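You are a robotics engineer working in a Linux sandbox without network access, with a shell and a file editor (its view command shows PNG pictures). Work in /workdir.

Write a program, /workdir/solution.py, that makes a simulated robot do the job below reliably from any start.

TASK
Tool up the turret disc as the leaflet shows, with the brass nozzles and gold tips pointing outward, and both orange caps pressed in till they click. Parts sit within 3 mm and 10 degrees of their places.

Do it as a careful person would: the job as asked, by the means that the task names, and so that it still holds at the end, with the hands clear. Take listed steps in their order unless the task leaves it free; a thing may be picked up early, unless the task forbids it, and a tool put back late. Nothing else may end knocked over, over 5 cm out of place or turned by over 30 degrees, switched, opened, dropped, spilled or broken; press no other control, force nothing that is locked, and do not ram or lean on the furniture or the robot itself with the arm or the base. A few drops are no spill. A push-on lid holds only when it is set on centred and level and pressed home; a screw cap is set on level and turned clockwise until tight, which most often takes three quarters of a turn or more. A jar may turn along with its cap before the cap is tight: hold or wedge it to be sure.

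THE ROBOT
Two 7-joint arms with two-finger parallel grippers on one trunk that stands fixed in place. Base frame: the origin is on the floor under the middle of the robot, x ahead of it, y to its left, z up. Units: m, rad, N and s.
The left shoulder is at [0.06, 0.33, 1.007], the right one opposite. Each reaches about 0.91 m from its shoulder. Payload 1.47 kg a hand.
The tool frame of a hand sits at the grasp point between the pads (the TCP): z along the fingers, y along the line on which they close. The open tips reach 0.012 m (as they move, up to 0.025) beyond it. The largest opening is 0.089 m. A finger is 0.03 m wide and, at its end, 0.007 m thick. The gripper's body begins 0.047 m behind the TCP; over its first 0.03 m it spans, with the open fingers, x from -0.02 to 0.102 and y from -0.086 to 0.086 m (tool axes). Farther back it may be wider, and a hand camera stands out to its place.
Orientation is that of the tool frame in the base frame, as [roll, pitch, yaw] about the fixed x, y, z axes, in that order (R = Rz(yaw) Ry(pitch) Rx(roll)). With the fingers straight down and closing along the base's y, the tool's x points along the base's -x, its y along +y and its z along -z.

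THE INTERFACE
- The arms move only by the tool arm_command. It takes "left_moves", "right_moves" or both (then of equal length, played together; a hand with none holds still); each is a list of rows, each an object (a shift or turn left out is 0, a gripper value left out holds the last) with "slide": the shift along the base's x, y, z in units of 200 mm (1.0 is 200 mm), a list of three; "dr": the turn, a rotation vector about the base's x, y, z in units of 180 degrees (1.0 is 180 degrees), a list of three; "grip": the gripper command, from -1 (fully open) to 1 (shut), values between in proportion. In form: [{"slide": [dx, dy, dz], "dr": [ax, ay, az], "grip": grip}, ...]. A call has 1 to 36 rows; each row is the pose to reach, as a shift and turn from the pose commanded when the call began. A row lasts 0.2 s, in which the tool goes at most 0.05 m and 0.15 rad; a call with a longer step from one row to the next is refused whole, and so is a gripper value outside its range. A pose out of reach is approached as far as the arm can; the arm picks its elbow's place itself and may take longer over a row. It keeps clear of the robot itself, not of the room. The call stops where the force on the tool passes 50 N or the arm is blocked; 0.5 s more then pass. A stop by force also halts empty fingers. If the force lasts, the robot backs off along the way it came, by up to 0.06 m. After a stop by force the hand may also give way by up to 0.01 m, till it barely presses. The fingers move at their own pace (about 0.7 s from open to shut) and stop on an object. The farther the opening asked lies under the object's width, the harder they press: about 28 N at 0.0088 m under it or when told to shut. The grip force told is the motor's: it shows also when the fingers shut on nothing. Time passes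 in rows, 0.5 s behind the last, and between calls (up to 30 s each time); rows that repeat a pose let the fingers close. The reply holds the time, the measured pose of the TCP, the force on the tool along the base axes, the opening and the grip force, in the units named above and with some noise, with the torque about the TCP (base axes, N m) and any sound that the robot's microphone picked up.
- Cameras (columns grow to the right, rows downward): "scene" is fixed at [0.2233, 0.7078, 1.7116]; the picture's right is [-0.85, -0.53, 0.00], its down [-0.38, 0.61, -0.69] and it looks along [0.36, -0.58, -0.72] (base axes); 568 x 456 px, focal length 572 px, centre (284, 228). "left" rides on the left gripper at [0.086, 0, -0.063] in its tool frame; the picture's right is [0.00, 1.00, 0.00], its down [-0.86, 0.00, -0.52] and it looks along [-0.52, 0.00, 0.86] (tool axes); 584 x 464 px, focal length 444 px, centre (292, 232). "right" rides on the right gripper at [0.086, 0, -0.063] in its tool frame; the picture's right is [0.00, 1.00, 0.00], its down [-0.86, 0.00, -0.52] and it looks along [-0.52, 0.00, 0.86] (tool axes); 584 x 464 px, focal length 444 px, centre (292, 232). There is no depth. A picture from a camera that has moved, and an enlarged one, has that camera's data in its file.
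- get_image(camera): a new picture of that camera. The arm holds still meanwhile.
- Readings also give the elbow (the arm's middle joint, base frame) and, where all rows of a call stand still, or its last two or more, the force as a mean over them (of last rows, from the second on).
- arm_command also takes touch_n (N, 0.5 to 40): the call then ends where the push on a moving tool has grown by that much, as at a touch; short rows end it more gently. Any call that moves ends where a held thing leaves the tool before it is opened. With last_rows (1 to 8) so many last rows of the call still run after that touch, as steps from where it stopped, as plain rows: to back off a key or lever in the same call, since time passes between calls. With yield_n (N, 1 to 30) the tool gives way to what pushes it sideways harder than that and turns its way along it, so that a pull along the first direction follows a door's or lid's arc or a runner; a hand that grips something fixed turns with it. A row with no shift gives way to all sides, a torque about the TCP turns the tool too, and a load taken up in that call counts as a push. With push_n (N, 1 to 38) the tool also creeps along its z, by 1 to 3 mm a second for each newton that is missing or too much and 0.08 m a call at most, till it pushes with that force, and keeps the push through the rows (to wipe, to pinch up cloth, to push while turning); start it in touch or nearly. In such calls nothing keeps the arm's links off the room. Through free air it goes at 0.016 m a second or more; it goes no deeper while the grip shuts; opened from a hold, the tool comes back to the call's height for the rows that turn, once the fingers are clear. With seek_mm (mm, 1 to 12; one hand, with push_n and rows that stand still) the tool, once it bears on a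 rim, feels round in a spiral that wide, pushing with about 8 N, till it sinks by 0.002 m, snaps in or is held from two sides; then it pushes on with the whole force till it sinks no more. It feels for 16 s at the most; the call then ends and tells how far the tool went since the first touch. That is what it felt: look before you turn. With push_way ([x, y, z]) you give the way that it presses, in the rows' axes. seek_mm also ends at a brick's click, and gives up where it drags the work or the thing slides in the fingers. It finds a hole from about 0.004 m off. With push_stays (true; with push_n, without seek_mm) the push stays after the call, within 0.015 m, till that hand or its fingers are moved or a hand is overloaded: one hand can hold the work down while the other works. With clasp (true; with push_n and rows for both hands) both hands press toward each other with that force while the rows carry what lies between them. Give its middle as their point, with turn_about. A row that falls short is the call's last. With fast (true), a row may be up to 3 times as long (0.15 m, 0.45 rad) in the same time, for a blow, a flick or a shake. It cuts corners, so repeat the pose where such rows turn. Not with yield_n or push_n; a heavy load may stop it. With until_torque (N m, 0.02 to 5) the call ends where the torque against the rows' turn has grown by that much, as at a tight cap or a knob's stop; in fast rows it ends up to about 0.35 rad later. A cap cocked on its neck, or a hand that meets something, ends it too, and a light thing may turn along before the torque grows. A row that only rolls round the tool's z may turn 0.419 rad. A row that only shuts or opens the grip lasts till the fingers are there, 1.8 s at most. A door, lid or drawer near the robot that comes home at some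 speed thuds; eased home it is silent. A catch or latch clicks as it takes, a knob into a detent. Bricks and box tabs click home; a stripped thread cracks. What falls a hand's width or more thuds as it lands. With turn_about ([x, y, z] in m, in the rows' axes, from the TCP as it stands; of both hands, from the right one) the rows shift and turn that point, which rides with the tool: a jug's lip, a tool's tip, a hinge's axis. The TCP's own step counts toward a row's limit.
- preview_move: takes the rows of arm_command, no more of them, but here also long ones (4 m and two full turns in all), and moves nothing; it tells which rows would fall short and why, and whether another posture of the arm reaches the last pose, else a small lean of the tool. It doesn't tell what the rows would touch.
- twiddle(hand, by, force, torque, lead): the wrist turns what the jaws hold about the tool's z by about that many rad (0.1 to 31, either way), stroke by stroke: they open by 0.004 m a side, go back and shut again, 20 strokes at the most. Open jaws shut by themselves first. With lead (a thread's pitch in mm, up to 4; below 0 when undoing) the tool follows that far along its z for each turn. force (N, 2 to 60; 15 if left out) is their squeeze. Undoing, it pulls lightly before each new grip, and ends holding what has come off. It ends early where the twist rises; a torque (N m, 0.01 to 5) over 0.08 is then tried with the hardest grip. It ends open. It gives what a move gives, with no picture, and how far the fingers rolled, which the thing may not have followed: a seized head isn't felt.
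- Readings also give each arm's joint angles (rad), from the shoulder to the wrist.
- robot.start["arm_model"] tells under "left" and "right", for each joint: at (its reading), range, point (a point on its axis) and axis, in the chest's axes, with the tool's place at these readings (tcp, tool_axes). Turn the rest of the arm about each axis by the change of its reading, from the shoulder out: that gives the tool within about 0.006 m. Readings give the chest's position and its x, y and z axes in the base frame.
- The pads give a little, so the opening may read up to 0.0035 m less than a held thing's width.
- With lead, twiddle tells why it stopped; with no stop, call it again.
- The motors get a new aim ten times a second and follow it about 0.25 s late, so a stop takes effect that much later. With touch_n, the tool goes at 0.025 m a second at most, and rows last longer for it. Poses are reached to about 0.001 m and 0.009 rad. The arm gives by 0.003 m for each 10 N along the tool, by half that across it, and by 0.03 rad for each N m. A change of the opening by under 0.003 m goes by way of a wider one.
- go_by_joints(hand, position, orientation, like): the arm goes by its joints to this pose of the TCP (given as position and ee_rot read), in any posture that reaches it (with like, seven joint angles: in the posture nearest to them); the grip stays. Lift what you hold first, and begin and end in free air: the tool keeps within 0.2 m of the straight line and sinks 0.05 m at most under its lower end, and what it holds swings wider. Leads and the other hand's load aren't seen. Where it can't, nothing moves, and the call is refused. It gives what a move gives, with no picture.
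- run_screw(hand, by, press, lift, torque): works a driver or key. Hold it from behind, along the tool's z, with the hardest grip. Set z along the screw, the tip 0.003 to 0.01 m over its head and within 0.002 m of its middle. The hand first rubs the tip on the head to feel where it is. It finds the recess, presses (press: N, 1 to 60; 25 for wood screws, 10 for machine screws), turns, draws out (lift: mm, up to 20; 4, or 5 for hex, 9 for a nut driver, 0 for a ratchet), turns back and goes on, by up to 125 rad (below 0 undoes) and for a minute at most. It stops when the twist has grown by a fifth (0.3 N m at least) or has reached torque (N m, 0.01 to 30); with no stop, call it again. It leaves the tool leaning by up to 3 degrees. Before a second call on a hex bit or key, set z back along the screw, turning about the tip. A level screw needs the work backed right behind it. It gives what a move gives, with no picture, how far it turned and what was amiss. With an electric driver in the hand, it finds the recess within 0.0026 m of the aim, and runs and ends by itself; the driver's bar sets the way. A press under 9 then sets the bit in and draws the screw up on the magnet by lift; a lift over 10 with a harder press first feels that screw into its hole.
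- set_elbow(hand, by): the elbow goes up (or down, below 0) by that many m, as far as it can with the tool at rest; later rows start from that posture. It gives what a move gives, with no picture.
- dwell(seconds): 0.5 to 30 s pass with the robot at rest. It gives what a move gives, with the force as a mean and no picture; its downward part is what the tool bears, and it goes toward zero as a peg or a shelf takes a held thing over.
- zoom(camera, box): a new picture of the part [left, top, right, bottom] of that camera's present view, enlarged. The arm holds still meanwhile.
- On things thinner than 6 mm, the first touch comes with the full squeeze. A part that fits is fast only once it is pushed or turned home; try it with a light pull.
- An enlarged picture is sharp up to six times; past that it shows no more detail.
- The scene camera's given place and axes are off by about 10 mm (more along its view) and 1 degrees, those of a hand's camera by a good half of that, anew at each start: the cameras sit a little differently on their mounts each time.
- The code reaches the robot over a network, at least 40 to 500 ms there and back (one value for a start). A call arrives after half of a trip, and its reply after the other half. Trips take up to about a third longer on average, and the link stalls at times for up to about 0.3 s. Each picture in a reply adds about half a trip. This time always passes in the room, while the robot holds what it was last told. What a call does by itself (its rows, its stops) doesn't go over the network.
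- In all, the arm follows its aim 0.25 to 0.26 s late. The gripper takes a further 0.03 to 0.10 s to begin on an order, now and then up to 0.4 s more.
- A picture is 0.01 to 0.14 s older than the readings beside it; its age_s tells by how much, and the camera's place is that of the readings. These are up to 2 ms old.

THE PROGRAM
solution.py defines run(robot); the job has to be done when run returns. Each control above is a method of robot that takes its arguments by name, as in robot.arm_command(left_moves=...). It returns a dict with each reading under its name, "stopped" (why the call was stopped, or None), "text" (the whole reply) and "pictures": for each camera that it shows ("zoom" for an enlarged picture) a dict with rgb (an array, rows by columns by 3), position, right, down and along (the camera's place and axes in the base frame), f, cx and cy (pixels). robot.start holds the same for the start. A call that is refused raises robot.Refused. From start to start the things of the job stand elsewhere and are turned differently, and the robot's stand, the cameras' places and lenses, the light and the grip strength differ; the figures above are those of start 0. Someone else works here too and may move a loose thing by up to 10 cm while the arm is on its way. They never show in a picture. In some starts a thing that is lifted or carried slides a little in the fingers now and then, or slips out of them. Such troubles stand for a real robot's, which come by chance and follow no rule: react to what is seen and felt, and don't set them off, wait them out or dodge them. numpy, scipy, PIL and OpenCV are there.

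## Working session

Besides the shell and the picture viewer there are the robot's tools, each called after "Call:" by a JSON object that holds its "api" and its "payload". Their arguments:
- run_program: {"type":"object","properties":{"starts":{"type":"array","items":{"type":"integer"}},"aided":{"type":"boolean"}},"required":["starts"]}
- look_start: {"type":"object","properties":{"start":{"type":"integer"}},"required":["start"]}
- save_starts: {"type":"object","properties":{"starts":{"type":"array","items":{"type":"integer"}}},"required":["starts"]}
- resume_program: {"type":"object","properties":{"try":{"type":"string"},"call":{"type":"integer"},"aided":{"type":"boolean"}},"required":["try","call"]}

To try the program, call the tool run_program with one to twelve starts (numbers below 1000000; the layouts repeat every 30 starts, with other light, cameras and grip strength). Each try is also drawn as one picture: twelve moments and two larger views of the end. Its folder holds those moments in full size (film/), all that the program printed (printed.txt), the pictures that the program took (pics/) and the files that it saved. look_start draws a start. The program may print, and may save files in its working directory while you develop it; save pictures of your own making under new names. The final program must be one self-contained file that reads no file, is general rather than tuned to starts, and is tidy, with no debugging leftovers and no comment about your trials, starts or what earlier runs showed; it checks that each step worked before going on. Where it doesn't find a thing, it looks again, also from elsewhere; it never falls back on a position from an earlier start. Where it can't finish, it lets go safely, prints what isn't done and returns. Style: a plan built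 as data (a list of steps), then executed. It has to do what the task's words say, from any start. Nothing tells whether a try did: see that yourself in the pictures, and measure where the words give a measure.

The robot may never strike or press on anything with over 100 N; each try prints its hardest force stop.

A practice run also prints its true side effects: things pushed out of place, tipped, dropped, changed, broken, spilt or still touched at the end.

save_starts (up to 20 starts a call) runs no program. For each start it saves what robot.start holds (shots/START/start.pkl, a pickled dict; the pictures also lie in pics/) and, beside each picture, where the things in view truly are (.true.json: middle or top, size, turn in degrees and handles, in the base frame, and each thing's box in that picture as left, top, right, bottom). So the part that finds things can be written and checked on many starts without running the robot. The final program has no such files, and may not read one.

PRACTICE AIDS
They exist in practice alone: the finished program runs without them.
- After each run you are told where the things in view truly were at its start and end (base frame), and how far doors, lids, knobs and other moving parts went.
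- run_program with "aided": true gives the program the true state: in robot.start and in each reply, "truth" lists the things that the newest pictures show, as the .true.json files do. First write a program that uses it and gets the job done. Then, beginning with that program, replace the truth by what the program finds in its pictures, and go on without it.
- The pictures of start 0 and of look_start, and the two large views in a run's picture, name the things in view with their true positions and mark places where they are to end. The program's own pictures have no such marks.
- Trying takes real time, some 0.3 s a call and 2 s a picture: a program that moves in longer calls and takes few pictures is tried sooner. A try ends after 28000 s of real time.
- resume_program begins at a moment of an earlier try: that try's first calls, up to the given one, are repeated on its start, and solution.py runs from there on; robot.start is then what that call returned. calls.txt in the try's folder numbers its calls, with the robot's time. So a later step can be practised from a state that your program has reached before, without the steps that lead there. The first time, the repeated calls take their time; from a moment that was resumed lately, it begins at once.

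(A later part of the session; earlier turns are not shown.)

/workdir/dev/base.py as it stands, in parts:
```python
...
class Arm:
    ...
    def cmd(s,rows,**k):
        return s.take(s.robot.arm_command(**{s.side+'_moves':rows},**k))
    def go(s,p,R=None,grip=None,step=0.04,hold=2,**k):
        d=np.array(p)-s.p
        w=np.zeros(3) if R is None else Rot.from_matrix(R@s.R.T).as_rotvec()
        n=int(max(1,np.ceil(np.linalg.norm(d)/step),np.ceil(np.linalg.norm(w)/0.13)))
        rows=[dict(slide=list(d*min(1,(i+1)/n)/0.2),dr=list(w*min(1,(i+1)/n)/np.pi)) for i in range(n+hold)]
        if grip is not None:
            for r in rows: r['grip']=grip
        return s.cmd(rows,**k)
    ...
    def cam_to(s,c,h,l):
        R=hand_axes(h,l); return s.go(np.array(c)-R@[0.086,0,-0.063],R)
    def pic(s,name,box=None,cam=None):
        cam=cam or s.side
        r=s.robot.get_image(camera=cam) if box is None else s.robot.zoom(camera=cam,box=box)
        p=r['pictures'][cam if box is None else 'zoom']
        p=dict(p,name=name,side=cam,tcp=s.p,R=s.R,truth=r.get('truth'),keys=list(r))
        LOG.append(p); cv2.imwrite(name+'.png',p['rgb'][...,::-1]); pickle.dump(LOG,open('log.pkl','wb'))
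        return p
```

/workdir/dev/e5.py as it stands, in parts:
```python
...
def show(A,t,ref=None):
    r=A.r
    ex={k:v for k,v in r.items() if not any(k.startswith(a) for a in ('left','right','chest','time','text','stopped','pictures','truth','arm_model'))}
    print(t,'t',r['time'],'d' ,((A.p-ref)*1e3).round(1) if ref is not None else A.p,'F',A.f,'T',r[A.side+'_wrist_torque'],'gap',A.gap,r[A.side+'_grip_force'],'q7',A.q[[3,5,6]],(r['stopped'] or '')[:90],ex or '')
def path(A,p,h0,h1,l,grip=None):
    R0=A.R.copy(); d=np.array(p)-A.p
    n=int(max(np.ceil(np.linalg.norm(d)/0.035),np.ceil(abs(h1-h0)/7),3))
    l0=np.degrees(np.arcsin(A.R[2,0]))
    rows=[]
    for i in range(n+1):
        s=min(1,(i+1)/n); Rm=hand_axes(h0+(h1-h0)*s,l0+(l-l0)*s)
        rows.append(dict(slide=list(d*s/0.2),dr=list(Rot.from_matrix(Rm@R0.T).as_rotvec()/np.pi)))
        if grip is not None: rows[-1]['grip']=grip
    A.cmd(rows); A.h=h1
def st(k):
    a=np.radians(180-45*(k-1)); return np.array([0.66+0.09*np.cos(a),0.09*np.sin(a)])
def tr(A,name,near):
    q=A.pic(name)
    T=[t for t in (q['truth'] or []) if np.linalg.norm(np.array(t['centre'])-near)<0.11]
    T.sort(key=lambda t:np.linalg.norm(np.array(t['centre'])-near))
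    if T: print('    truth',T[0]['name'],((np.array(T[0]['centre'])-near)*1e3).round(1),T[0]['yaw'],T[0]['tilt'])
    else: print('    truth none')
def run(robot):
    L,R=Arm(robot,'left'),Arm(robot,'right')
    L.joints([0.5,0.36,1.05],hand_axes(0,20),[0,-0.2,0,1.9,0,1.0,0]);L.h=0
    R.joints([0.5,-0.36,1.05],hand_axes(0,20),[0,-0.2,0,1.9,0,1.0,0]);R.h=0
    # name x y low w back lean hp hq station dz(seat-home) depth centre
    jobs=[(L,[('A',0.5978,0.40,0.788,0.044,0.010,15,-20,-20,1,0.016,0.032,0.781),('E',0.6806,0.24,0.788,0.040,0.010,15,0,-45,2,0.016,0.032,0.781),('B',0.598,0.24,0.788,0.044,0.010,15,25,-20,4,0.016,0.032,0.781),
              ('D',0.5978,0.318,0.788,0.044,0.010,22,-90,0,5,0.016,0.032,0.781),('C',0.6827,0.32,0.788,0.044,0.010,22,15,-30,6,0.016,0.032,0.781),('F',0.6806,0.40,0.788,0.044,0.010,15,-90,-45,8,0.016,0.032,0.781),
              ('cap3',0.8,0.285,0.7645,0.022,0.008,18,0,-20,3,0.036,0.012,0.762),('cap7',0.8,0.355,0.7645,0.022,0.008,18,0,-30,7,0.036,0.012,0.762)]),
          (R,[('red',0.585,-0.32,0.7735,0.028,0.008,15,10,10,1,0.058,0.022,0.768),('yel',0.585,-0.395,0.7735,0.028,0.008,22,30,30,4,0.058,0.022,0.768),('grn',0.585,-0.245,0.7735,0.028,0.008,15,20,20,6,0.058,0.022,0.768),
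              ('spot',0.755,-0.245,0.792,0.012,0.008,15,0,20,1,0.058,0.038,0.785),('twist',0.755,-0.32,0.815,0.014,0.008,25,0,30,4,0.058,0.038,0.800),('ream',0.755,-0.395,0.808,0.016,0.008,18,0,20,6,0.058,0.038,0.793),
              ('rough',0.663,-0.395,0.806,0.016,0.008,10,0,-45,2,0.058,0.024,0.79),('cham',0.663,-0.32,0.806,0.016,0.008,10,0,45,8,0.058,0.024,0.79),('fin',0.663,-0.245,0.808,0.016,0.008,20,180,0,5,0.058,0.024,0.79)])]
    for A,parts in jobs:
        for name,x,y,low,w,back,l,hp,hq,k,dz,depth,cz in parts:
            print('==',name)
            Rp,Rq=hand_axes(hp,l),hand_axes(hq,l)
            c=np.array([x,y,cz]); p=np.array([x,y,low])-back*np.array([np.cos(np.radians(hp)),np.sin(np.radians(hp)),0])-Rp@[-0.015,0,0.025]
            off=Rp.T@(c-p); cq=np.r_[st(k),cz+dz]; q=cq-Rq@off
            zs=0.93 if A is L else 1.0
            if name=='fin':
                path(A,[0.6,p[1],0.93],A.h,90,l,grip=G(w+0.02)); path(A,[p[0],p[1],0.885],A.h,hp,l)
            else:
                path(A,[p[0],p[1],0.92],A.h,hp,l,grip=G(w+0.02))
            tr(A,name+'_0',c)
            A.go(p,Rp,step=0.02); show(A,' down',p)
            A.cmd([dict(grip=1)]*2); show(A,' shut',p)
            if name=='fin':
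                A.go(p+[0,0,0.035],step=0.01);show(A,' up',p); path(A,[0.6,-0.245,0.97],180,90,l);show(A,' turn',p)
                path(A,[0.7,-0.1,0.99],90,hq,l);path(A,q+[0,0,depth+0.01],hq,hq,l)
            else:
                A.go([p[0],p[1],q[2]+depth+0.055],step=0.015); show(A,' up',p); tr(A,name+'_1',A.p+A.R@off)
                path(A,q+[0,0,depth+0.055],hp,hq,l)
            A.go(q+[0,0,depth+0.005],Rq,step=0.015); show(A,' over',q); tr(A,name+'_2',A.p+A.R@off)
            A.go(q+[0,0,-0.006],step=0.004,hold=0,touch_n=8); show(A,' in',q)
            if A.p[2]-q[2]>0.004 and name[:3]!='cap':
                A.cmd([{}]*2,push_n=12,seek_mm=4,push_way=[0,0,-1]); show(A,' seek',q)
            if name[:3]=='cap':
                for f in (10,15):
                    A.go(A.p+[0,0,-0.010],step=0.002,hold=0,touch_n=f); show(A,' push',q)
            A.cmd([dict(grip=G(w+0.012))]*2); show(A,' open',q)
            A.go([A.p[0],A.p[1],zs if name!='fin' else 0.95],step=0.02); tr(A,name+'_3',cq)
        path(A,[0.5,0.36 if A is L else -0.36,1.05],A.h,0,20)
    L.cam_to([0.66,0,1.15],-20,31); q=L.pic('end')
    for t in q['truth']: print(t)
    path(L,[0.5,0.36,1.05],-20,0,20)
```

```bash
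cd /workdir; d=$(ls -d runs/* | tail -1); cat $d/printed.txt | cut -c1-330; cp $d/film.png pics/m1.png
```

```text
== A
    truth round holder [-0.8  0.   0. ] -180.0 0
 down t 11.8 d [0.8 0.6 1.8] F [ 0.6  0.  -0.3] T [0.0, 0.01, 0.03] gap 0.0641 0.0 q7 [ 2.166  0.428 -0.672]  
 shut t 13.3 d [0.6 0.3 1.6] F [-0.6 -0.7  0. ] T [0.07, -0.01, -0.05] gap 0.044 27.2 q7 [ 2.168  0.428 -0.672]  
 up t 15.8 d [ -0.7  -0.4 102.2] F [ 0.4 -0.3 -3.7] T [-0.01, 0.01, 0.0] gap 0.044 27.5 q7 [ 2.091  0.691 -0.634]  
    truth round holder [ 0.1  0.3 -1.2] -180.0 0
 over t 21.2 d [ 0.8 -0.2 37. ] F [-0.1 -0.6 -4.6] T [-0.02, -0.01, 0.01] gap 0.044 28.0 q7 [1.883 0.627 0.489]  
    truth round holder [-0.8  0.2 -2. ] -179.0 0
 in t 24.5 d [0.7 0.2 1.4] F [ 0.   0.1 -1.5] T [-0.01, 0.02, 0.02] gap 0.044 27.6 q7 [1.901 0.555 0.524] stopped in row 11 (left hand): the force on the tool changed by as much as was asked; the  
 open t 25.8 d [0.8 0.2 1.4] F [ 0.  -0.5 -0.7] T [-0.01, 0.0, -0.02] gap 0.0564 0.0 q7 [1.899 0.555 0.524]  
    truth round holder [-0. -0.  0.] -179.0 0
== E
    truth square holder [-0.6  0.   0. ] -180.0 0
 down t 33.3 d [-0.2 -1.8 -0.8] F [ 0.2  0.2 -0.2] T [-0.01, 0.0, 0.0] gap 0.0605 0.0 q7 [1.827 0.524 0.326]  
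 shut t 35.1 d [ 0.1 -0.9 -0.3] F [0.  1.7 0.9] T [0.0, 0.03, 0.0] gap 0.0399 28.2 q7 [1.826 0.525 0.33 ]  
 up t 37.6 d [ -0.   -0.6 103.1] F [-0.3  1.2 -4.7] T [0.02, 0.0, 0.02] gap 0.0399 27.4 q7 [1.751 0.756 0.267]  
    truth square holder [ 0.6 -0.4 -0.1] 180.0 0
 over t 42.0 d [-0.6  0.3 37.1] F [ 0.3 -0.7 -4.8] T [0.03, 0.02, 0.0] gap 0.0399 28.3 q7 [ 1.929  0.597 -0.237]  
    truth square holder [ 0.1 -0.  -0.1] 135.0 1
 in t 43.7 d [-0.4  0.1 30.6] F [ 0.6 -0.1 -4.1] T [0.02, 0.04, 0.0] gap 0.0399 27.8 q7 [ 1.932  0.583 -0.234] stopped in row 4 (left hand): the force on the tool changed by as much as was asked; the c 
 seek t 47.5 d [-1.5  1.7 -0.4] F [-0.2 -0.2 -2.9] T [-0.01, -0.03, 0.01] gap 0.0399 28.0 q7 [ 1.948  0.522 -0.232] stopped in row 2 (left hand): it sank and bears again, or is held from two sides; the comm {'the left tool went since the first touch': [-0.0017, 0.0013, -0.0309]}
 open t 48.7 d [-1.5  1.7 -0.3] F [-0.3 -0.2 -0.3] T [0.01, -0.01, 0.02] gap 0.0517 0.1 q7 [ 1.948  0.522 -0.232]  
    truth square holder [-1.4  1.4  0. ] 134.0 0
== B
    truth round holder [0. 0. 0.] 90.0 0
 down t 56.5 d [ 0.3 -0.2 -0.2] F [-0.1  0.4  0.3] T [0.01, 0.0, 0.05] gap 0.0635 0.1 q7 [2.124 0.494 0.981]  
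 shut t 58.0 d [ 0.3  0.  -0.1] F [ 0.3  0.  -0.1] T [0.01, 0.04, 0.01] gap 0.0443 27.9 q7 [2.124 0.494 0.981]  
 up t 60.4 d [ -0.   -0.2 103.4] F [ 0.2  0.  -4.3] T [-0.01, 0.0, 0.02] gap 0.0443 28.2 q7 [2.051 0.742 0.84 ]  
    truth round holder [ 0.1  0.2 -0.4] 90.0 0
 over t 64.8 d [-1.  -0.7 37.9] F [ 0.4 -0.1 -3.7] T [-0.02, 0.02, 0.04] gap 0.0443 27.5 q7 [1.319 0.834 0.223]  
    truth round holder [-0.7  0.1  0.1] 45.0 0
 in t 68.3 d [ 0.5 -0.3 -0.1] F [ 0.7 -0.4 -2.1] T [0.02, 0.0, 0.02] gap 0.0443 27.1 q7 [1.337 0.761 0.236] stopped in row 11 (left hand): the force on the tool changed by as much as was asked; the  
 open t 69.6 d [-0.1 -0.4 -0.5] F [-0.3  0.7 -0.7] T [-0.04, 0.0, -0.02] gap 0.0556 0.1 q7 [1.342 0.759 0.237]  
    truth round holder [ 0.4 -0.6  0. ] 45.0 0
== D
    truth square holder [-0.8  0.   0. ] -90.0 0
 down t 77.4 d [ 0.5 -0.7 -1.1] F [ 0.4  0.1 -0.1] T [-0.04, 0.0, 0.0] gap 0.0636 0.0 q7 [ 1.925  0.806 -1.669]  
 shut t 78.8 d [ 0.4 -0.7 -1. ] F [0.7 0.2 0.6] T [-0.06, -0.03, -0.04] gap 0.04 27.5 q7 [ 1.923  0.808 -1.667]  
 up t 81.3 d [ -0.4   0.1 103.7] F [-0.2  0.  -4.9] T [-0.01, 0.0, 0.0] gap 0.04 27.7 q7 [ 1.833  1.047 -1.672]  
    truth square holder [-0.4  0.7  0.3] -90.0 0
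 over t 87.1 d [ 0.4 -0.  36.3] F [-0.1 -0.2 -4.4] T [0.03, 0.02, -0.01] gap 0.04 27.9 q7 [1.082 0.84  0.693]  
    truth square holder [-0.4 -0.1  0.7] 0.0 0
 in t 90.2 d [ 2.4 -0.  -0.6] F [ 2.6 -0.4 -0.8] T [-0.01, -0.05, 0.0] gap 0.04 27.8 q7 [1.108 0.759 0.716]  
 open t 92.4 d [ 2.4 -0.  -0.6] F [0.3 0.5 0. ] T [-0.02, 0.01, -0.04] gap 0.056 0.1 q7 [1.105 0.763 0.712]  
    truth square holder [2. 0. 0.] 0.0 0
== C
    truth round holder [-0.7  0.   0. ] 0.0 0
 down t 100.3 d [ 0.4 -0.3  0.5] F [0.5 0.6 0.3] T [-0.01, -0.01, 0.01] gap 0.0637 0.1 q7 [1.972 0.316 0.576]  
 shut t 102.1 d [ 0.5 -0.2  0.7] F [-0.4 -0.3 -0.2] T [-0.02, -0.03, 0.04] gap 0.0441 28.1 q7 [1.972 0.316 0.576]  
 up t 104.6 d [ -0.6   0.6 103.4] F [ 0.2 -0.2 -4.5] T [0.01, 0.03, -0.01] gap 0.0441 27.6 q7 [1.918 0.555 0.482]  
    truth round holder [-0.2 -0.7 -0.4] 0.0 0
 over t 110.0 d [-0.1  0.4 37.1] F [-0.5 -0.2 -4.1] T [0.02, 0.02, 0.01] gap 0.0441 28.2 q7 [1.115 0.768 0.168]  
    truth round holder [-0.5 -0.  -1.1] -45.0 0
 in t 113.4 d [ 1.  -0.2  0.7] F [-0.4 -0.3 -1.2] T [-0.04, 0.04, -0.01] gap 0.0441 28.3 q7 [1.127 0.703 0.175] stopped in row 11 (left hand): the force on the tool changed by as much as was asked; the  
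 open t 114.7 d [ 0.9 -0.2  0.7] F [ 0.6 -0.3 -0.5] T [0.02, 0.0, -0.01] gap 0.0559 0.1 q7 [1.126 0.703 0.175]  
    truth round holder [ 0.4 -0.4  0. ] -45.0 0
== F
    truth square holder [-0.6  0.   0. ] -180.0 0
 down t 123.3 d [0.1 0.  0.8] F [-0.4 -0.3 -0.7] T [0.01, -0.01, 0.0] gap 0.0635 0.1 q7 [ 1.44   1.037 -1.66 ]  
 shut t 124.8 d [0.1 0.  1.1] F [-0.2 -0.2 -0.8] T [0.07, -0.05, -0.04] gap 0.0439 27.4 q7 [ 1.443  1.033 -1.66 ]  
 up t 127.2 d [  0.5   0.6 102.2] F [-0.5  0.3 -4.6] T [0.02, 0.01, -0.01] gap 0.0439 28.1 q7 [ 1.321  1.253 -1.651]  
    truth square holder [ 0.  -0.7 -6.2] 180.0 1
 over t 133.2 d [-0.3  0.9 37.1] F [-0.7 -0.6 -4.6] T [-0.03, 0.02, 0.03] gap 0.0439 28.4 q7 [1.609 0.724 0.035]  
    truth square holder [ 0.  -0.3 -6.1] -135.0 1
 in t 134.7 d [-0.6  0.1 36.2] F [-1.  -2.1 -4. ] T [-0.11, 0.1, 0.0] gap 0.0439 27.7 q7 [1.609 0.723 0.031] stopped in row 3 (left hand): the force on the tool changed by as much as was asked; the c 
 seek t 138.7 d [-1.6 -1.5  6.1] F [ 0.1 -0.3 -2.2] T [-0.06, 0.05, 0.03] gap 0.0439 27.5 q7 [1.625 0.663 0.061] stopped in row 2 (left hand): it sank and bears again, or is held from two sides; the comm {'the left tool went since the first touch': [-0.0015, -0.0011, -0.03]}
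 open t 139.9 d [-1.6 -1.5  6.2] F [ 0.3 -0.3  0. ] T [-0.01, 0.0, -0.01] gap 0.0558 0.1 q7 [1.625 0.665 0.061]  
    truth square holder [-1.4 -1.4  0. ] -135.0 0
== cap3
    truth blanking cap [ 0. 70.  0.] 180.0 0
 down t 148.5 d [-0.6 -0.4 -0.7] F [-0.8 -0.2  1. ] T [-0.01, -0.01, -0.01] gap 0.0417 0.1 q7 [1.25  0.651 0.199]  
 shut t 150.2 d [-0.5 -0.4 -0.2] F [ 0.  -0.2  0.3] T [0.03, 0.02, 0.02] gap 0.0214 27.8 q7 [1.25  0.653 0.199]  
 up t 152.7 d [ -0.    1.  103.7] F [0.3 0.6 0.4] T [0.0, 0.01, -0.01] gap 0.0214 27.5 q7 [1.182 0.855 0.166]  
    truth none
 over t 157.1 d [-0.2  0.  17.6] F [ 0.4 -0.6 -1.3] T [0.01, 0.02, -0.02] gap 0.0214 27.5 q7 [1.789 0.525 0.23 ]  
    truth square holder [-64.8 -25.  -18.6] 134.0 0
 in t 159.5 d [-0.3  0.3  1. ] F [-1.8 -0.4  0.9] T [-0.03, 0.07, -0.02] gap 0.0214 27.8 q7 [1.792 0.494 0.241] stopped in row 6 (left hand): the force on the tool changed by as much as was asked; the c 
 push t 161.3 d [-0.5  0.2 -0.3] F [-1.5 -0.1 -0.6] T [0.0, 0.03, -0.01] gap 0.0214 28.0 q7 [1.796 0.489 0.239] stopped in row 6 (left hand): the force on the tool changed by as much as was asked; the c {'heard': 'snap'}
 push t 163.5 d [-0.5  0.2 -0.3] F [-2.4  0.2  0.4] T [-0.02, 0.11, -0.01] gap 0.0214 27.8 q7 [1.794 0.489 0.239] stopped in row 6 (left hand): the force on the tool changed by as much as was asked; the c 
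 open t 164.7 d [ 0.3  0.9 -0.4] F [ 0.1 -0.2 -0.2] T [-0.04, -0.01, 0.03] gap 0.0338 0.1 q7 [1.792 0.49  0.236]  
    truth round holder [ 64. -27.  -1.] 45.0 0
== cap7
    truth blanking cap [0. 0. 0.] 180.0 0
 down t 172.9 d [ 0.5 -0.9  0.4] F [0.9 0.3 0.8] T [0.01, -0.02, 0.01] gap 0.0414 0.1 q7 [1.257 0.641 0.038]  
 shut t 174.3 d [ 0.6 -0.7  0.6] F [-0.1  0.   0.2] T [0.0, 0.0, -0.03] gap 0.0214 28.1 q7 [1.257 0.641 0.044]  
 up t 176.8 d [  0.8   0.4 103.7] F [-0.2 -0.2 -0.1] T [0.0, 0.0, 0.0] gap 0.0214 28.1 q7 [1.182 0.852 0.024]  
    truth blanking cap [-0.7 -0.2 -0.7] 180.0 0
 over t 182.8 d [ 0.6  0.6 17.4] F [-0.8 -0.4 -0.3] T [0.02, -0.01, 0.0] gap 0.0214 28.6 q7 [1.286 0.742 0.271]  
    truth blanking cap [-0.5  0.4 -0.4] 150.0 1
 in t 185.2 d [ 0.9 -0.3  1.7] F [-0.7  0.3  1.7] T [0.03, 0.06, 0.01] gap 0.0214 27.8 q7 [1.288 0.714 0.276] stopped in row 6 (left hand): the force on the tool changed by as much as was asked; the c 
 push t 187.4 d [ 0.5 -0.1  0.5] F [-0.1 -0.1 -0.9] T [-0.07, 0.04, -0.01] gap 0.0214 27.6 q7 [1.302 0.698 0.278] stopped in row 6 (left hand): the force on the tool changed by as much as was asked; the c {'heard': 'snap'}
 push t 189.3 d [ 0.5 -0.1  0.5] F [-3.5  3.4 10.4] T [-0.11, 0.14, 0.01] gap 0.0214 27.7 q7 [1.302 0.696 0.278]  
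 open t 190.9 d [ 0.5 -0.   0.5] F [ 0.4  0.2 -0.1] T [-0.01, 0.01, 0.0] gap 0.0346 0.0 q7 [1.306 0.695 0.278]  
    truth blanking cap [0. 0. 0.] 150.0 0
== red
    truth red sleeve [0. 0. 0.] -90.0 0
 down t 201.9 d [-0.   0.4 -0.1] F [-0.5  1.4  1.6] T [-0.01, 0.01, 0.0] gap 0.0482 0.1 q7 [ 2.264  0.305 -0.106]  
 shut t 203.3 d [-0.   0.3 -0. ] F [ 0.3  0.2 -1. ] T [-0.04, 0.02, 0.04] gap 0.0284 27.9 q7 [ 2.264  0.305 -0.106]  
 up t 206.4 d [  0.9  -0.1 135.9] F [-0.2 -0.3 -0.7] T [0.01, 0.01, 0.01] gap 0.0284 27.6 q7 [ 2.152  0.679 -0.199]  
    truth red sleeve [0.1 0.2 0.1] -90.0 0
 over t 211.5 d [ 1.3 -0.7 26.8] F [ 0.  -1.  -1.8] T [0.02, 0.02, -0.01] gap 0.0284 27.9 q7 [1.833 0.728 0.726]  
    truth red sleeve [-0.2 -0.2  0.2] -90.0 0
 in t 214.4 d [-0.3  0.5  0.2] F [ 0.   0.5 -0.4] T [0.01, 0.0, -0.02] gap 0.0284 28.2 q7 [1.854 0.67  0.761] stopped in row 9 (right hand): the force on the tool changed by as much as was asked; the  
 open t 215.7 d [-0.3  0.5  0.1] F [ 0.8  0.5 -0.2] T [0.01, -0.03, 0.02] gap 0.0394 0.1 q7 [1.854 0.67  0.761]  
    truth red sleeve [-0. -0. -0.] -90.0 0
== yel
    truth yellow sleeve [0. 0. 0.] -90.0 0
 down t 224.7 d [ 0.3  1.  -0.3] F [0.7 0.1 0.1] T [0.01, 0.02, -0.02] gap 0.0477 0.0 q7 [ 2.257  0.316 -1.216]  
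 shut t 226.1 d [ 0.3  0.9 -0.2] F [-0.2  0.3 -1.2] T [-0.02, -0.03, -0.01] gap 0.0283 27.3 q7 [ 2.257  0.314 -1.216]  
 up t 229.2 d [  0.1   0.2 135.5] F [ 0.  -0.4 -0.8] T [0.01, -0.02, 0.0] gap 0.0283 27.6 q7 [ 2.178  0.665 -1.002]  
    truth yellow sleeve [-1.1 -0.3 -0.5] -90.0 0
 over t 235.2 d [-0.4  0.1 26.5] F [-0.1  0.3 -1.4] T [0.0, 0.0, 0.01] gap 0.0283 28.0 q7 [1.094 0.787 0.119]  
    truth yellow sleeve [-0.3 -0.6  0.5] -90.0 0
 in t 238.0 d [ 0.1 -0.  -0.2] F [-1.2 -0.5  5.3] T [0.01, 0.03, -0.02] gap 0.0283 27.8 q7 [1.124 0.724 0.124]  
 open t 239.7 d [ 0.1 -0.  -0.2] F [ 0.   0.3 -0.1] T [0.03, -0.02, -0.01] gap 0.0395 0.1 q7 [1.126 0.723 0.124]  
    truth yellow sleeve [-0.6 -0.6 -0. ] -90.0 0
== grn
    truth green sleeve [0. 0. 0.] -90.0 0
 down t 247.9 d [0.2 0.4 0.6] F [-0.8  0.2 -0.6] T [-0.02, -0.02, 0.0] gap 0.0476 0.0 q7 [ 2.238  0.314 -0.234]  
 shut t 249.2 d [0.1 0.4 0.6] F [-0.1  0.  -0.1] T [0.02, 0.02, -0.04] gap 0.0285 27.5 q7 [ 2.238  0.314 -0.234]  
 up t 252.1 d [ -0.5   1.4 135.3] F [-0.5  0.4 -1.4] T [-0.02, -0.02, -0.03] gap 0.0285 28.1 q7 [ 2.135  0.681 -0.244]  
    truth green sleeve [-0.6 -0.5 -1.3] -90.0 0
 over t 256.6 d [ 0.4 -1.1 28.9] F [-0.3 -0.6 -1.4] T [-0.02, 0.02, 0.0] gap 0.0285 28.2 q7 [1.285 0.86  0.117]  
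    truth green sleeve [-0.1 -0.3 -0.9] -90.0 0
 in t 259.7 d [ 0.4 -0.1  0.7] F [ 0.4 -0.1  0.2] T [0.0, -0.02, 0.0] gap 0.0285 28.0 q7 [1.311 0.801 0.124] stopped in row 9 (right hand): the force on the tool changed by as much as was asked; the  
 open t 260.9 d [ 0.4 -0.1  0.6] F [ 0.3 -0.4 -0.7] T [0.05, 0.02, 0.01] gap 0.0397 0.1 q7 [1.311 0.801 0.124]  
    truth green sleeve [-0.6 -0.4 -0. ] -90.0 0
== spot
    truth spot drill [0. 0. 0.] -90.0 0
 down t 268.3 d [-0.2  0.6  0.6] F [-0.3 -0.7  0.5] T [0.01, 0.01, 0.0] gap 0.0315 0.0 q7 [1.429 0.686 0.195]  
 shut t 269.6 d [-0.3  0.8  0.5] F [-0.5 -0.1 -0.1] T [0.04, 0.0, 0.0] gap 0.0118 28.1 q7 [1.436 0.677 0.194]  
 up t 272.9 d [  0.2  -0.1 150.9] F [-0.4 -0.9 -0.3] T [-0.03, 0.02, 0.0] gap 0.0118 28.3 q7 [1.244 1.019 0.168]  
    truth spot drill [-0.2  0.1  0.1] -90.0 0
 over t 277.8 d [-0.5  0.1 42.3] F [ 0.8  1.3 -1. ] T [0.0, 0.01, 0.01] gap 0.0118 28.0 q7 [1.84  0.724 0.372]  
    truth spot drill [ 0.4 -0.3 -0.3] -70.0 0
 in t 281.3 d [ 0.3  0.2 -1.7] F [-2.2 -1.1  6.6] T [-0.12, 0.12, 0.01] gap 0.0118 27.7 q7 [1.881 0.62  0.401]  
 open t 283.1 d [ 0.2  0.1 -1.7] F [0.1 0.2 0.2] T [0.01, 0.01, -0.03] gap 0.0236 0.1 q7 [1.881 0.62  0.4  ]  
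    truth spot drill [-0. -0. -2.] -70.0 0
== twist
    truth twist drill [0. 0. 0.] -90.0 0
 down t 291.1 d [ 0.5 -0.3  0.2] F [-0.7  0.6  0.1] T [0.0, -0.03, 0.0] gap 0.0338 0.0 q7 [1.696 0.38  0.052]  
 shut t 292.4 d [ 0.5 -0.2  0.3] F [-0.2  0.8  0.1] T [0.06, -0.05, -0.01] gap 0.0142 28.4 q7 [1.698 0.38  0.052]  
 up t 295.7 d [ -0.    0.3 150.3] F [ 0.5  0.2 -0.5] T [0.0, -0.03, -0.04] gap 0.0142 28.0 q7 [1.541 0.726 0.038]  
    truth twist drill [-1.  -0.2  0.7] -90.0 0
 over t 301.1 d [ 0.7  0.1 43.4] F [ 0.2  0.1 -1.1] T [-0.03, -0.01, 0.01] gap 0.0142 28.1 q7 [1.107 0.815 0.099]  
    truth twist drill [-0.2 -0.7  0.6] -60.0 0
 in t 304.7 d [ 0.4 -0.1 -1.8] F [ 0.5 -0.4  3. ] T [-0.01, -0.03, -0.01] gap 0.0142 27.8 q7 [1.187 0.698 0.112]  
 open t 306.4 d [ 0.4 -0.2 -1.8] F [ 1.1  0.3 -0.6] T [0.01, -0.01, 0.0] gap 0.026 0.1 q7 [1.189 0.698 0.112]  
    truth twist drill [ 0.4  0.4 -2. ] -60.0 0
== ream
    truth reamer [0. 0. 0.] -90.0 0
 down t 314.9 d [ 0.2  0.2 -0. ] F [-0.1 -0.7 -0.4] T [-0.01, 0.02, -0.02] gap 0.036 0.1 q7 [ 1.518  0.607 -0.122]  
 shut t 316.3 d [0.3 0.3 0.2] F [-0.2 -0.1  0. ] T [0.02, -0.02, 0.03] gap 0.0161 27.9 q7 [ 1.518  0.606 -0.112]  
 up t 319.6 d [  0.5  -0.5 150.4] F [ 0.  -0.3 -1.3] T [-0.03, 0.0, -0.03] gap 0.0161 27.9 q7 [ 1.319  0.956 -0.103]  
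    truth reamer [-0.3 -0.4 -0.4] -90.0 0
 over t 324.8 d [ 0.1 -0.3 43.3] F [ 0.8  0.4 -1.8] T [0.01, -0.02, 0.03] gap 0.0161 27.9 q7 [1.316 0.864 0.099]  
    truth reamer [-0.   0.1 -0.3] -65.0 1
 in t 328.4 d [ 0.6  0.7 -1.5] F [-1.9 -1.1  5. ] T [-0.07, 0.1, 0.0] gap 0.0161 27.8 q7 [1.377 0.757 0.108]  
 open t 330.1 d [ 0.6  0.7 -1.4] F [-0.5 -0.3  0.4] T [0.03, -0.01, -0.01] gap 0.0282 0.0 q7 [1.375 0.763 0.108]  
    truth reamer [ 0.4 -0.4 -2. ] -65.0 0
== rough
    truth roughing tool [0. 0. 0.] -180.0 0
 down t 338.1 d [-0.1 -0.2  0.6] F [-0.2 -0.6 -0.4] T [-0.02, 0.01, 0.0] gap 0.036 0.0 q7 [ 1.812  0.654 -0.14 ]  
 shut t 339.4 d [ 0.6 -0.9  0.7] F [-0.4  0.5  0.5] T [0.02, 0.0, 0.0] gap 0.0171 28.1 q7 [ 1.81   0.656 -0.141]  
 up t 342.4 d [ -0.2   0.5 136.7] F [-0.3 -0.6 -2.8] T [0.02, 0.03, -0.01] gap 0.0171 27.7 q7 [ 1.646  0.986 -0.127]  
    truth roughing tool [0.3 0.5 0.3] 180.0 1
 over t 348.3 d [ 0.8 -0.8 29. ] F [ 0.5  1.1 -0.7] T [-0.01, -0.01, 0.0] gap 0.0171 27.9 q7 [1.15  1.251 1.545]  
    truth roughing tool [ 0.7 -0.   0. ] 135.0 1
 in t 350.3 d [ 1.4  0.1 24.3] F [-1.1  1.2  0.3] T [-0.02, 0.0, 0.02] gap 0.0171 27.5 q7 [1.152 1.244 1.546] stopped in row 5 (right hand): the force on the tool changed by as much as was asked; the  
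 seek t 367.5 d [ 6.4 -2.1 22.6] F [-1.4  1.8  4. ] T [0.12, 0.03, 0.03] gap 0.0171 27.4 q7 [1.148 1.234 1.532]  {'the right tool went since the first touch': [0.0053, -0.002, -0.0018]}
 open t 369.6 d [ 6.4 -2.3 22.6] F [ 0.7 -0.4  0.2] T [0.01, -0.02, 0.0] gap 0.0281 0.1 q7 [1.15  1.232 1.532]  
    truth roughing tool [ 8.6 -4.6 24. ] 136.0 0
== cham
    truth chamfering tool [0. 0. 0.] -180.0 0
 down t 377.9 d [-0.   0.4  0.9] F [-0.3 -0.5 -0.5] T [-0.04, -0.01, 0.01] gap 0.0363 0.0 q7 [1.831 0.646 0.035]  
 shut t 379.2 d [-0.   0.4  1. ] F [-0.4 -0.5  0.4] T [0.02, 0.03, 0.01] gap 0.0165 27.9 q7 [1.831 0.646 0.035]  
 up t 382.2 d [  0.4   0.2 137.3] F [-0.5  0.4 -2.7] T [0.01, -0.04, -0.02] gap 0.0165 28.0 q7 [1.662 0.981 0.028]  
    truth chamfering tool [ 0.6 -0.4 -0.3] -180.0 0
 over t 386.9 d [ 0.  -0.6 29.1] F [-0.2 -0.5 -2.6] T [-0.04, 0.0, -0.01] gap 0.0165 28.1 q7 [ 1.759  0.857 -0.293]  
    truth chamfering tool [ 0.4  0.3 -0.1] -135.0 0
 in t 388.8 d [ 0.6  0.7 24.9] F [ 0.5 -1.1  0. ] T [0.04, -0.07, -0.02] gap 0.0165 28.5 q7 [ 1.763  0.845 -0.291] stopped in row 4 (right hand): the force on the tool changed by as much as was asked; the  
 seek t 406.1 d [ 0.6  5.6 22.9] F [-2.3 -2.3  6. ] T [-0.19, 0.16, 0.01] gap 0.0165 27.6 q7 [ 1.744  0.857 -0.312]  {'the right tool went since the first touch': [0.0003, 0.0048, -0.0018]}
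 open t 408.2 d [ 0.4  5.4 22.9] F [-0.6  0.3  0.6] T [0.0, 0.01, 0.02] gap 0.028 0.1 q7 [ 1.744  0.857 -0.312]  
    truth square holder [ -1.4  -1.4 -51. ] -135.0 0
== fin
    truth finishing tool [0. 0. 0.] -180.0 0
 down t 418.4 d [ 0.2 -0.4 -0.5] F [0.1 0.2 0.5] T [0.01, 0.02, 0.02] gap 0.0357 0.1 q7 [ 0.881  1.628 -2.896]  
 shut t 419.8 d [ 0.1 -0.2 -0.4] F [-0.3  0.1 -0.9] T [0.02, 0.02, 0.02] gap 0.0171 28.3 q7 [ 0.883  1.628 -2.896]  
 up t 421.7 d [ 0.   0.7 34.6] F [ 0.2 -0.4 -1. ] T [-0.02, 0.01, -0.03] gap 0.0171 27.6 q7 [ 0.803  1.717 -2.899]  
 turn t 425.2 d [-65.7  -0.8 133.7] F [ 0.7 -0.3 -1.1] T [-0.01, 0.01, 0.02] gap 0.0171 28.4 q7 [ 1.763  1.141 -1.656]  
 over t 431.6 d [ 0.6 -0.3 29.4] F [-0.1  0.5 -2.5] T [0.0, -0.06, 0.0] gap 0.0171 27.5 q7 [0.902 1.023 0.579]  
    truth finishing tool [-1.6  0.4  0.6] 0.0 2
 in t 433.6 d [ 0.8  0.3 23.4] F [-0.2 -0.6  0.3] T [-0.02, -0.02, -0.01] gap 0.0171 28.1 q7 [0.913 1.007 0.583] stopped in row 5 (right hand): the force on the tool changed by as much as was asked; the  
 seek t 450.9 d [-0.2 -4.4 21.6] F [2.6 0.1 6.9] T [-0.02, -0.13, 0.01] gap 0.0171 27.8 q7 [0.983 0.958 0.581]  {'the right tool went since the first touch': [-0.0007, -0.0045, -0.0017]}
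 open t 453.0 d [-0.2 -4.4 21.5] F [0.2 0.8 0.5] T [0.0, -0.03, -0.02] gap 0.0284 0.1 q7 [0.984 0.96  0.581]  
    truth square holder [  2.   0. -51.] 0.0 0
{'name': 'round holder', 'centre': [0.57, 0.0, 0.797], 'size': [0.044, 0.044, 0.066], 'yaw': -179.0, 'tilt': 0, 'foot_top_z': [0.764, 0.83]}
{'name': 'square holder', 'centre': [0.752, 0.0, 0.797], 'size': [0.044, 0.04, 0.066], 'yaw': 0.0, 'tilt': 0, 'foot_top_z': [0.764, 0.83]}
{'name': 'round holder', 'centre': [0.724, 0.063, 0.797], 'size': [0.044, 0.044, 0.066], 'yaw': 45.0, 'tilt': 0, 'foot_top_z': [0.764, 0.83]}
{'name': 'square holder', 'centre': [0.595, -0.065, 0.797], 'size': [0.044, 0.04, 0.066], 'yaw': -135.0, 'tilt': 0, 'foot_top_z': [0.764, 0.83]}
{'name': 'round holder', 'centre': [0.724, -0.063, 0.797], 'size': [0.044, 0.044, 0.066], 'yaw': -46.0, 'tilt': 0, 'foot_top_z': [0.764, 0.83]}
{'name': 'square holder', 'centre': [0.595, 0.065, 0.797], 'size': [0.044, 0.04, 0.066], 'yaw': 134.0, 'tilt': 0, 'foot_top_z': [0.764, 0.83]}
{'name': 'red sleeve', 'centre': [0.57, 0.0, 0.826], 'size': [0.028, 0.028, 0.036], 'yaw': -89.0, 'tilt': 0, 'foot_top_z': [0.808, 0.844]}
{'name': 'spot drill', 'centre': [0.57, 0.0, 0.841], 'size': [0.012, 0.012, 0.075], 'yaw': -70.0, 'tilt': 0, 'foot_top_z': [0.804, 0.879]}
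{'name': 'yellow sleeve', 'centre': [0.723, 0.063, 0.826], 'size': [0.028, 0.028, 0.036], 'yaw': -90.0, 'tilt': 0, 'foot_top_z': [0.808, 0.844]}
{'name': 'twist drill', 'centre': [0.724, 0.064, 0.856], 'size': [0.014, 0.014, 0.105], 'yaw': -60.0, 'tilt': 0, 'foot_top_z': [0.804, 0.909]}
{'name': 'green sleeve', 'centre': [0.724, -0.063, 0.826], 'size': [0.028, 0.028, 0.036], 'yaw': -89.0, 'tilt': 0, 'foot_top_z': [0.808, 0.844]}
{'name': 'reamer', 'centre': [0.724, -0.063, 0.849], 'size': [0.016, 0.016, 0.09], 'yaw': -67.0, 'tilt': 0, 'foot_top_z': [0.804, 0.894]}
{'name': 'roughing tool', 'centre': [0.605, 0.059, 0.872], 'size': [0.029, 0.017, 0.085], 'yaw': 136.0, 'tilt': 0, 'foot_top_z': [0.83, 0.915]}
{'name': 'finishing tool', 'centre': [0.959, 0.032, 0.754], 'size': [0.029, 0.017, 0.085], 'yaw': 107.0, 'tilt': 90, 'foot_top_z': [0.74, 0.769]}
{'name': 'chamfering tool', 'centre': [0.271, -0.212, 0.009], 'size': [0.029, 0.017, 0.085], 'yaw': -114.0, 'tilt': 80, 'foot_top_z': [-0.013, 0.031]}
{'name': 'blanking cap', 'centre': [0.66, -0.09, 0.798], 'size': [0.031, 0.031, 0.028], 'yaw': 150.0, 'tilt': 0, 'foot_top_z': [0.784, 0.812]}
```

View /workdir/pics/m1.png

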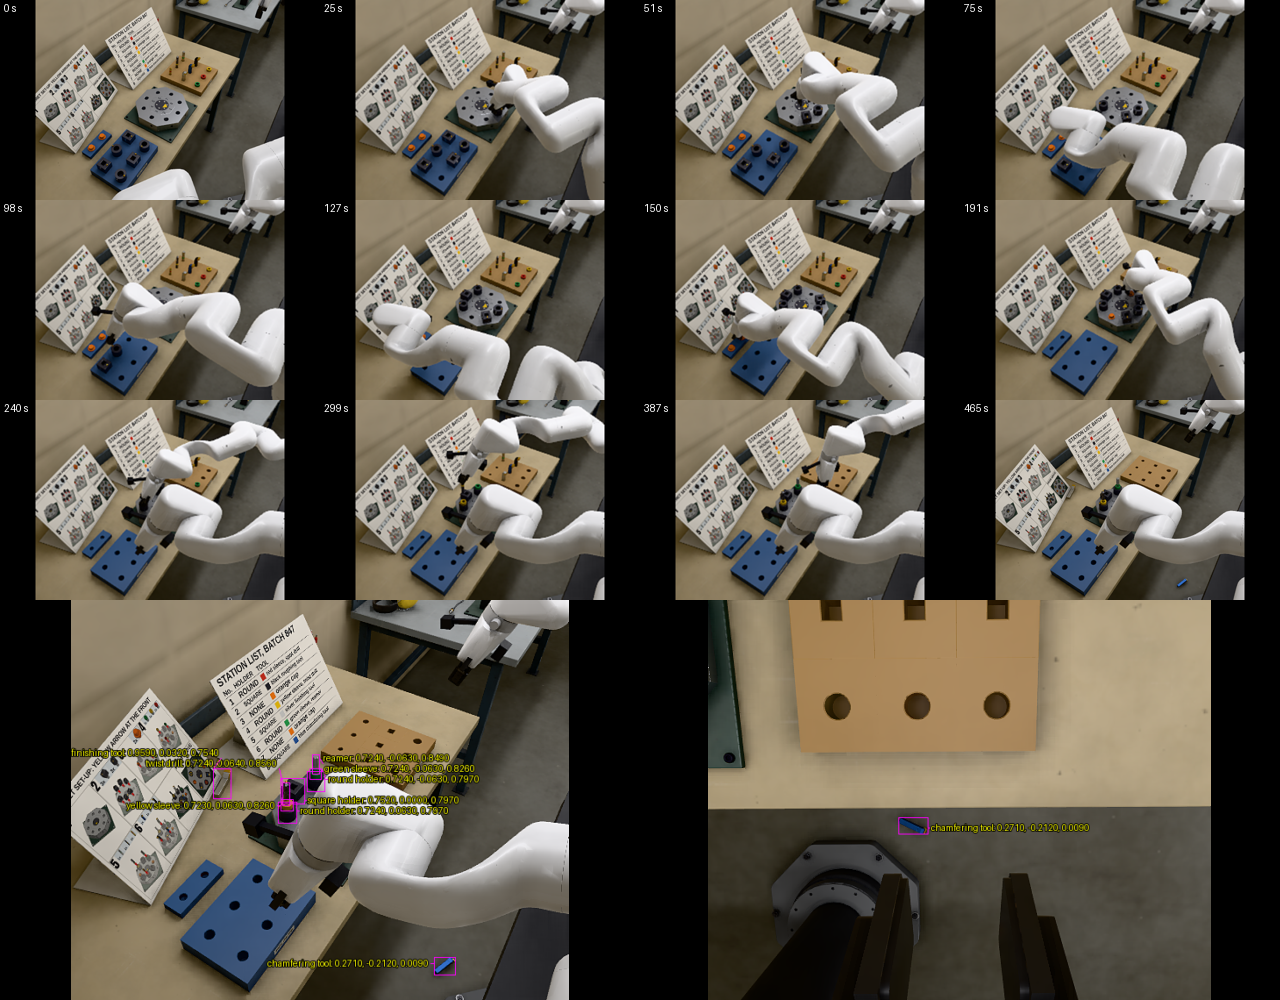

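```bash
cd /workdir; python3 - <<'E'
s=open('dev/e5.py').read()
s=s.replace("('E',0.6806","('E',0.6825").replace("('F',0.6806","('F',0.6825").replace("0.5978,0.318","0.5975,0.32").replace("0.663,-0","0.670,-0").replace("0.058,0.038,","0.056,0.040,").replace("0.058,0.024,","0.056,0.026,")
s=s.replace("def tr(A,name,near):\n","def tr(A,name,near,force=False):\n    if not force: return\n")
s=s.replace("""    A.cmd(rows); A.h=h1""","""    A.cmd(rows); A.h=h1
    if A.r['stopped']: show(A,' PATH STOP')""")
s=s.replace("""show(A,' over',q); tr(A,name+'_2',A.p+A.R@off)""","""show(A,' over',q)
            if A.gap<w-0.005:
                print('LOST',name); robot.dwell(seconds=2); A.go([A.p[0],A.p[1],1.0],grip=-1)
                for i,cc in enumerate(([0.66,y,1.2],[0.66,0,1.2])):
                    A.cam_to(cc,0,31); z=A.pic(name+'_lost%d'%i); print([(t['name'],t['centre'],t['yaw'],t['tilt']) for t in z['truth'] if t['tilt']>3])
                A.h=0; continue
            tr(A,name+'_2',A.p+A.R@off,True)""")
s=s.replace("""            A.cmd([dict(grip=1)]*2); show(A,' shut',p)
""","""            A.cmd([dict(grip=1)]*2); show(A,' shut',p)
            if abs(A.gap-w)>0.005:
                print('MISSING',name); A.go([A.p[0],A.p[1],1.0],grip=-1); A.cam_to([0.66,y,1.2],0,31); z=A.pic(name+'_miss'); print([(t['name'],t['centre'],t['yaw'],t['tilt']) for t in z['truth']]); A.h=0; continue
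""").replace("-90,0,5,0.016","-90,0,5,0.016").replace("('D',0.5975,0.32,0.788,0.044","('D',0.5975,0.32,0.788,0.042").replace("for f in (10,15)","for f in (14,)")
open('dev/e6.py','w').write(s)
E
cat dev/base.py dev/e6.py > solution.py
```

```text
(no output)
```

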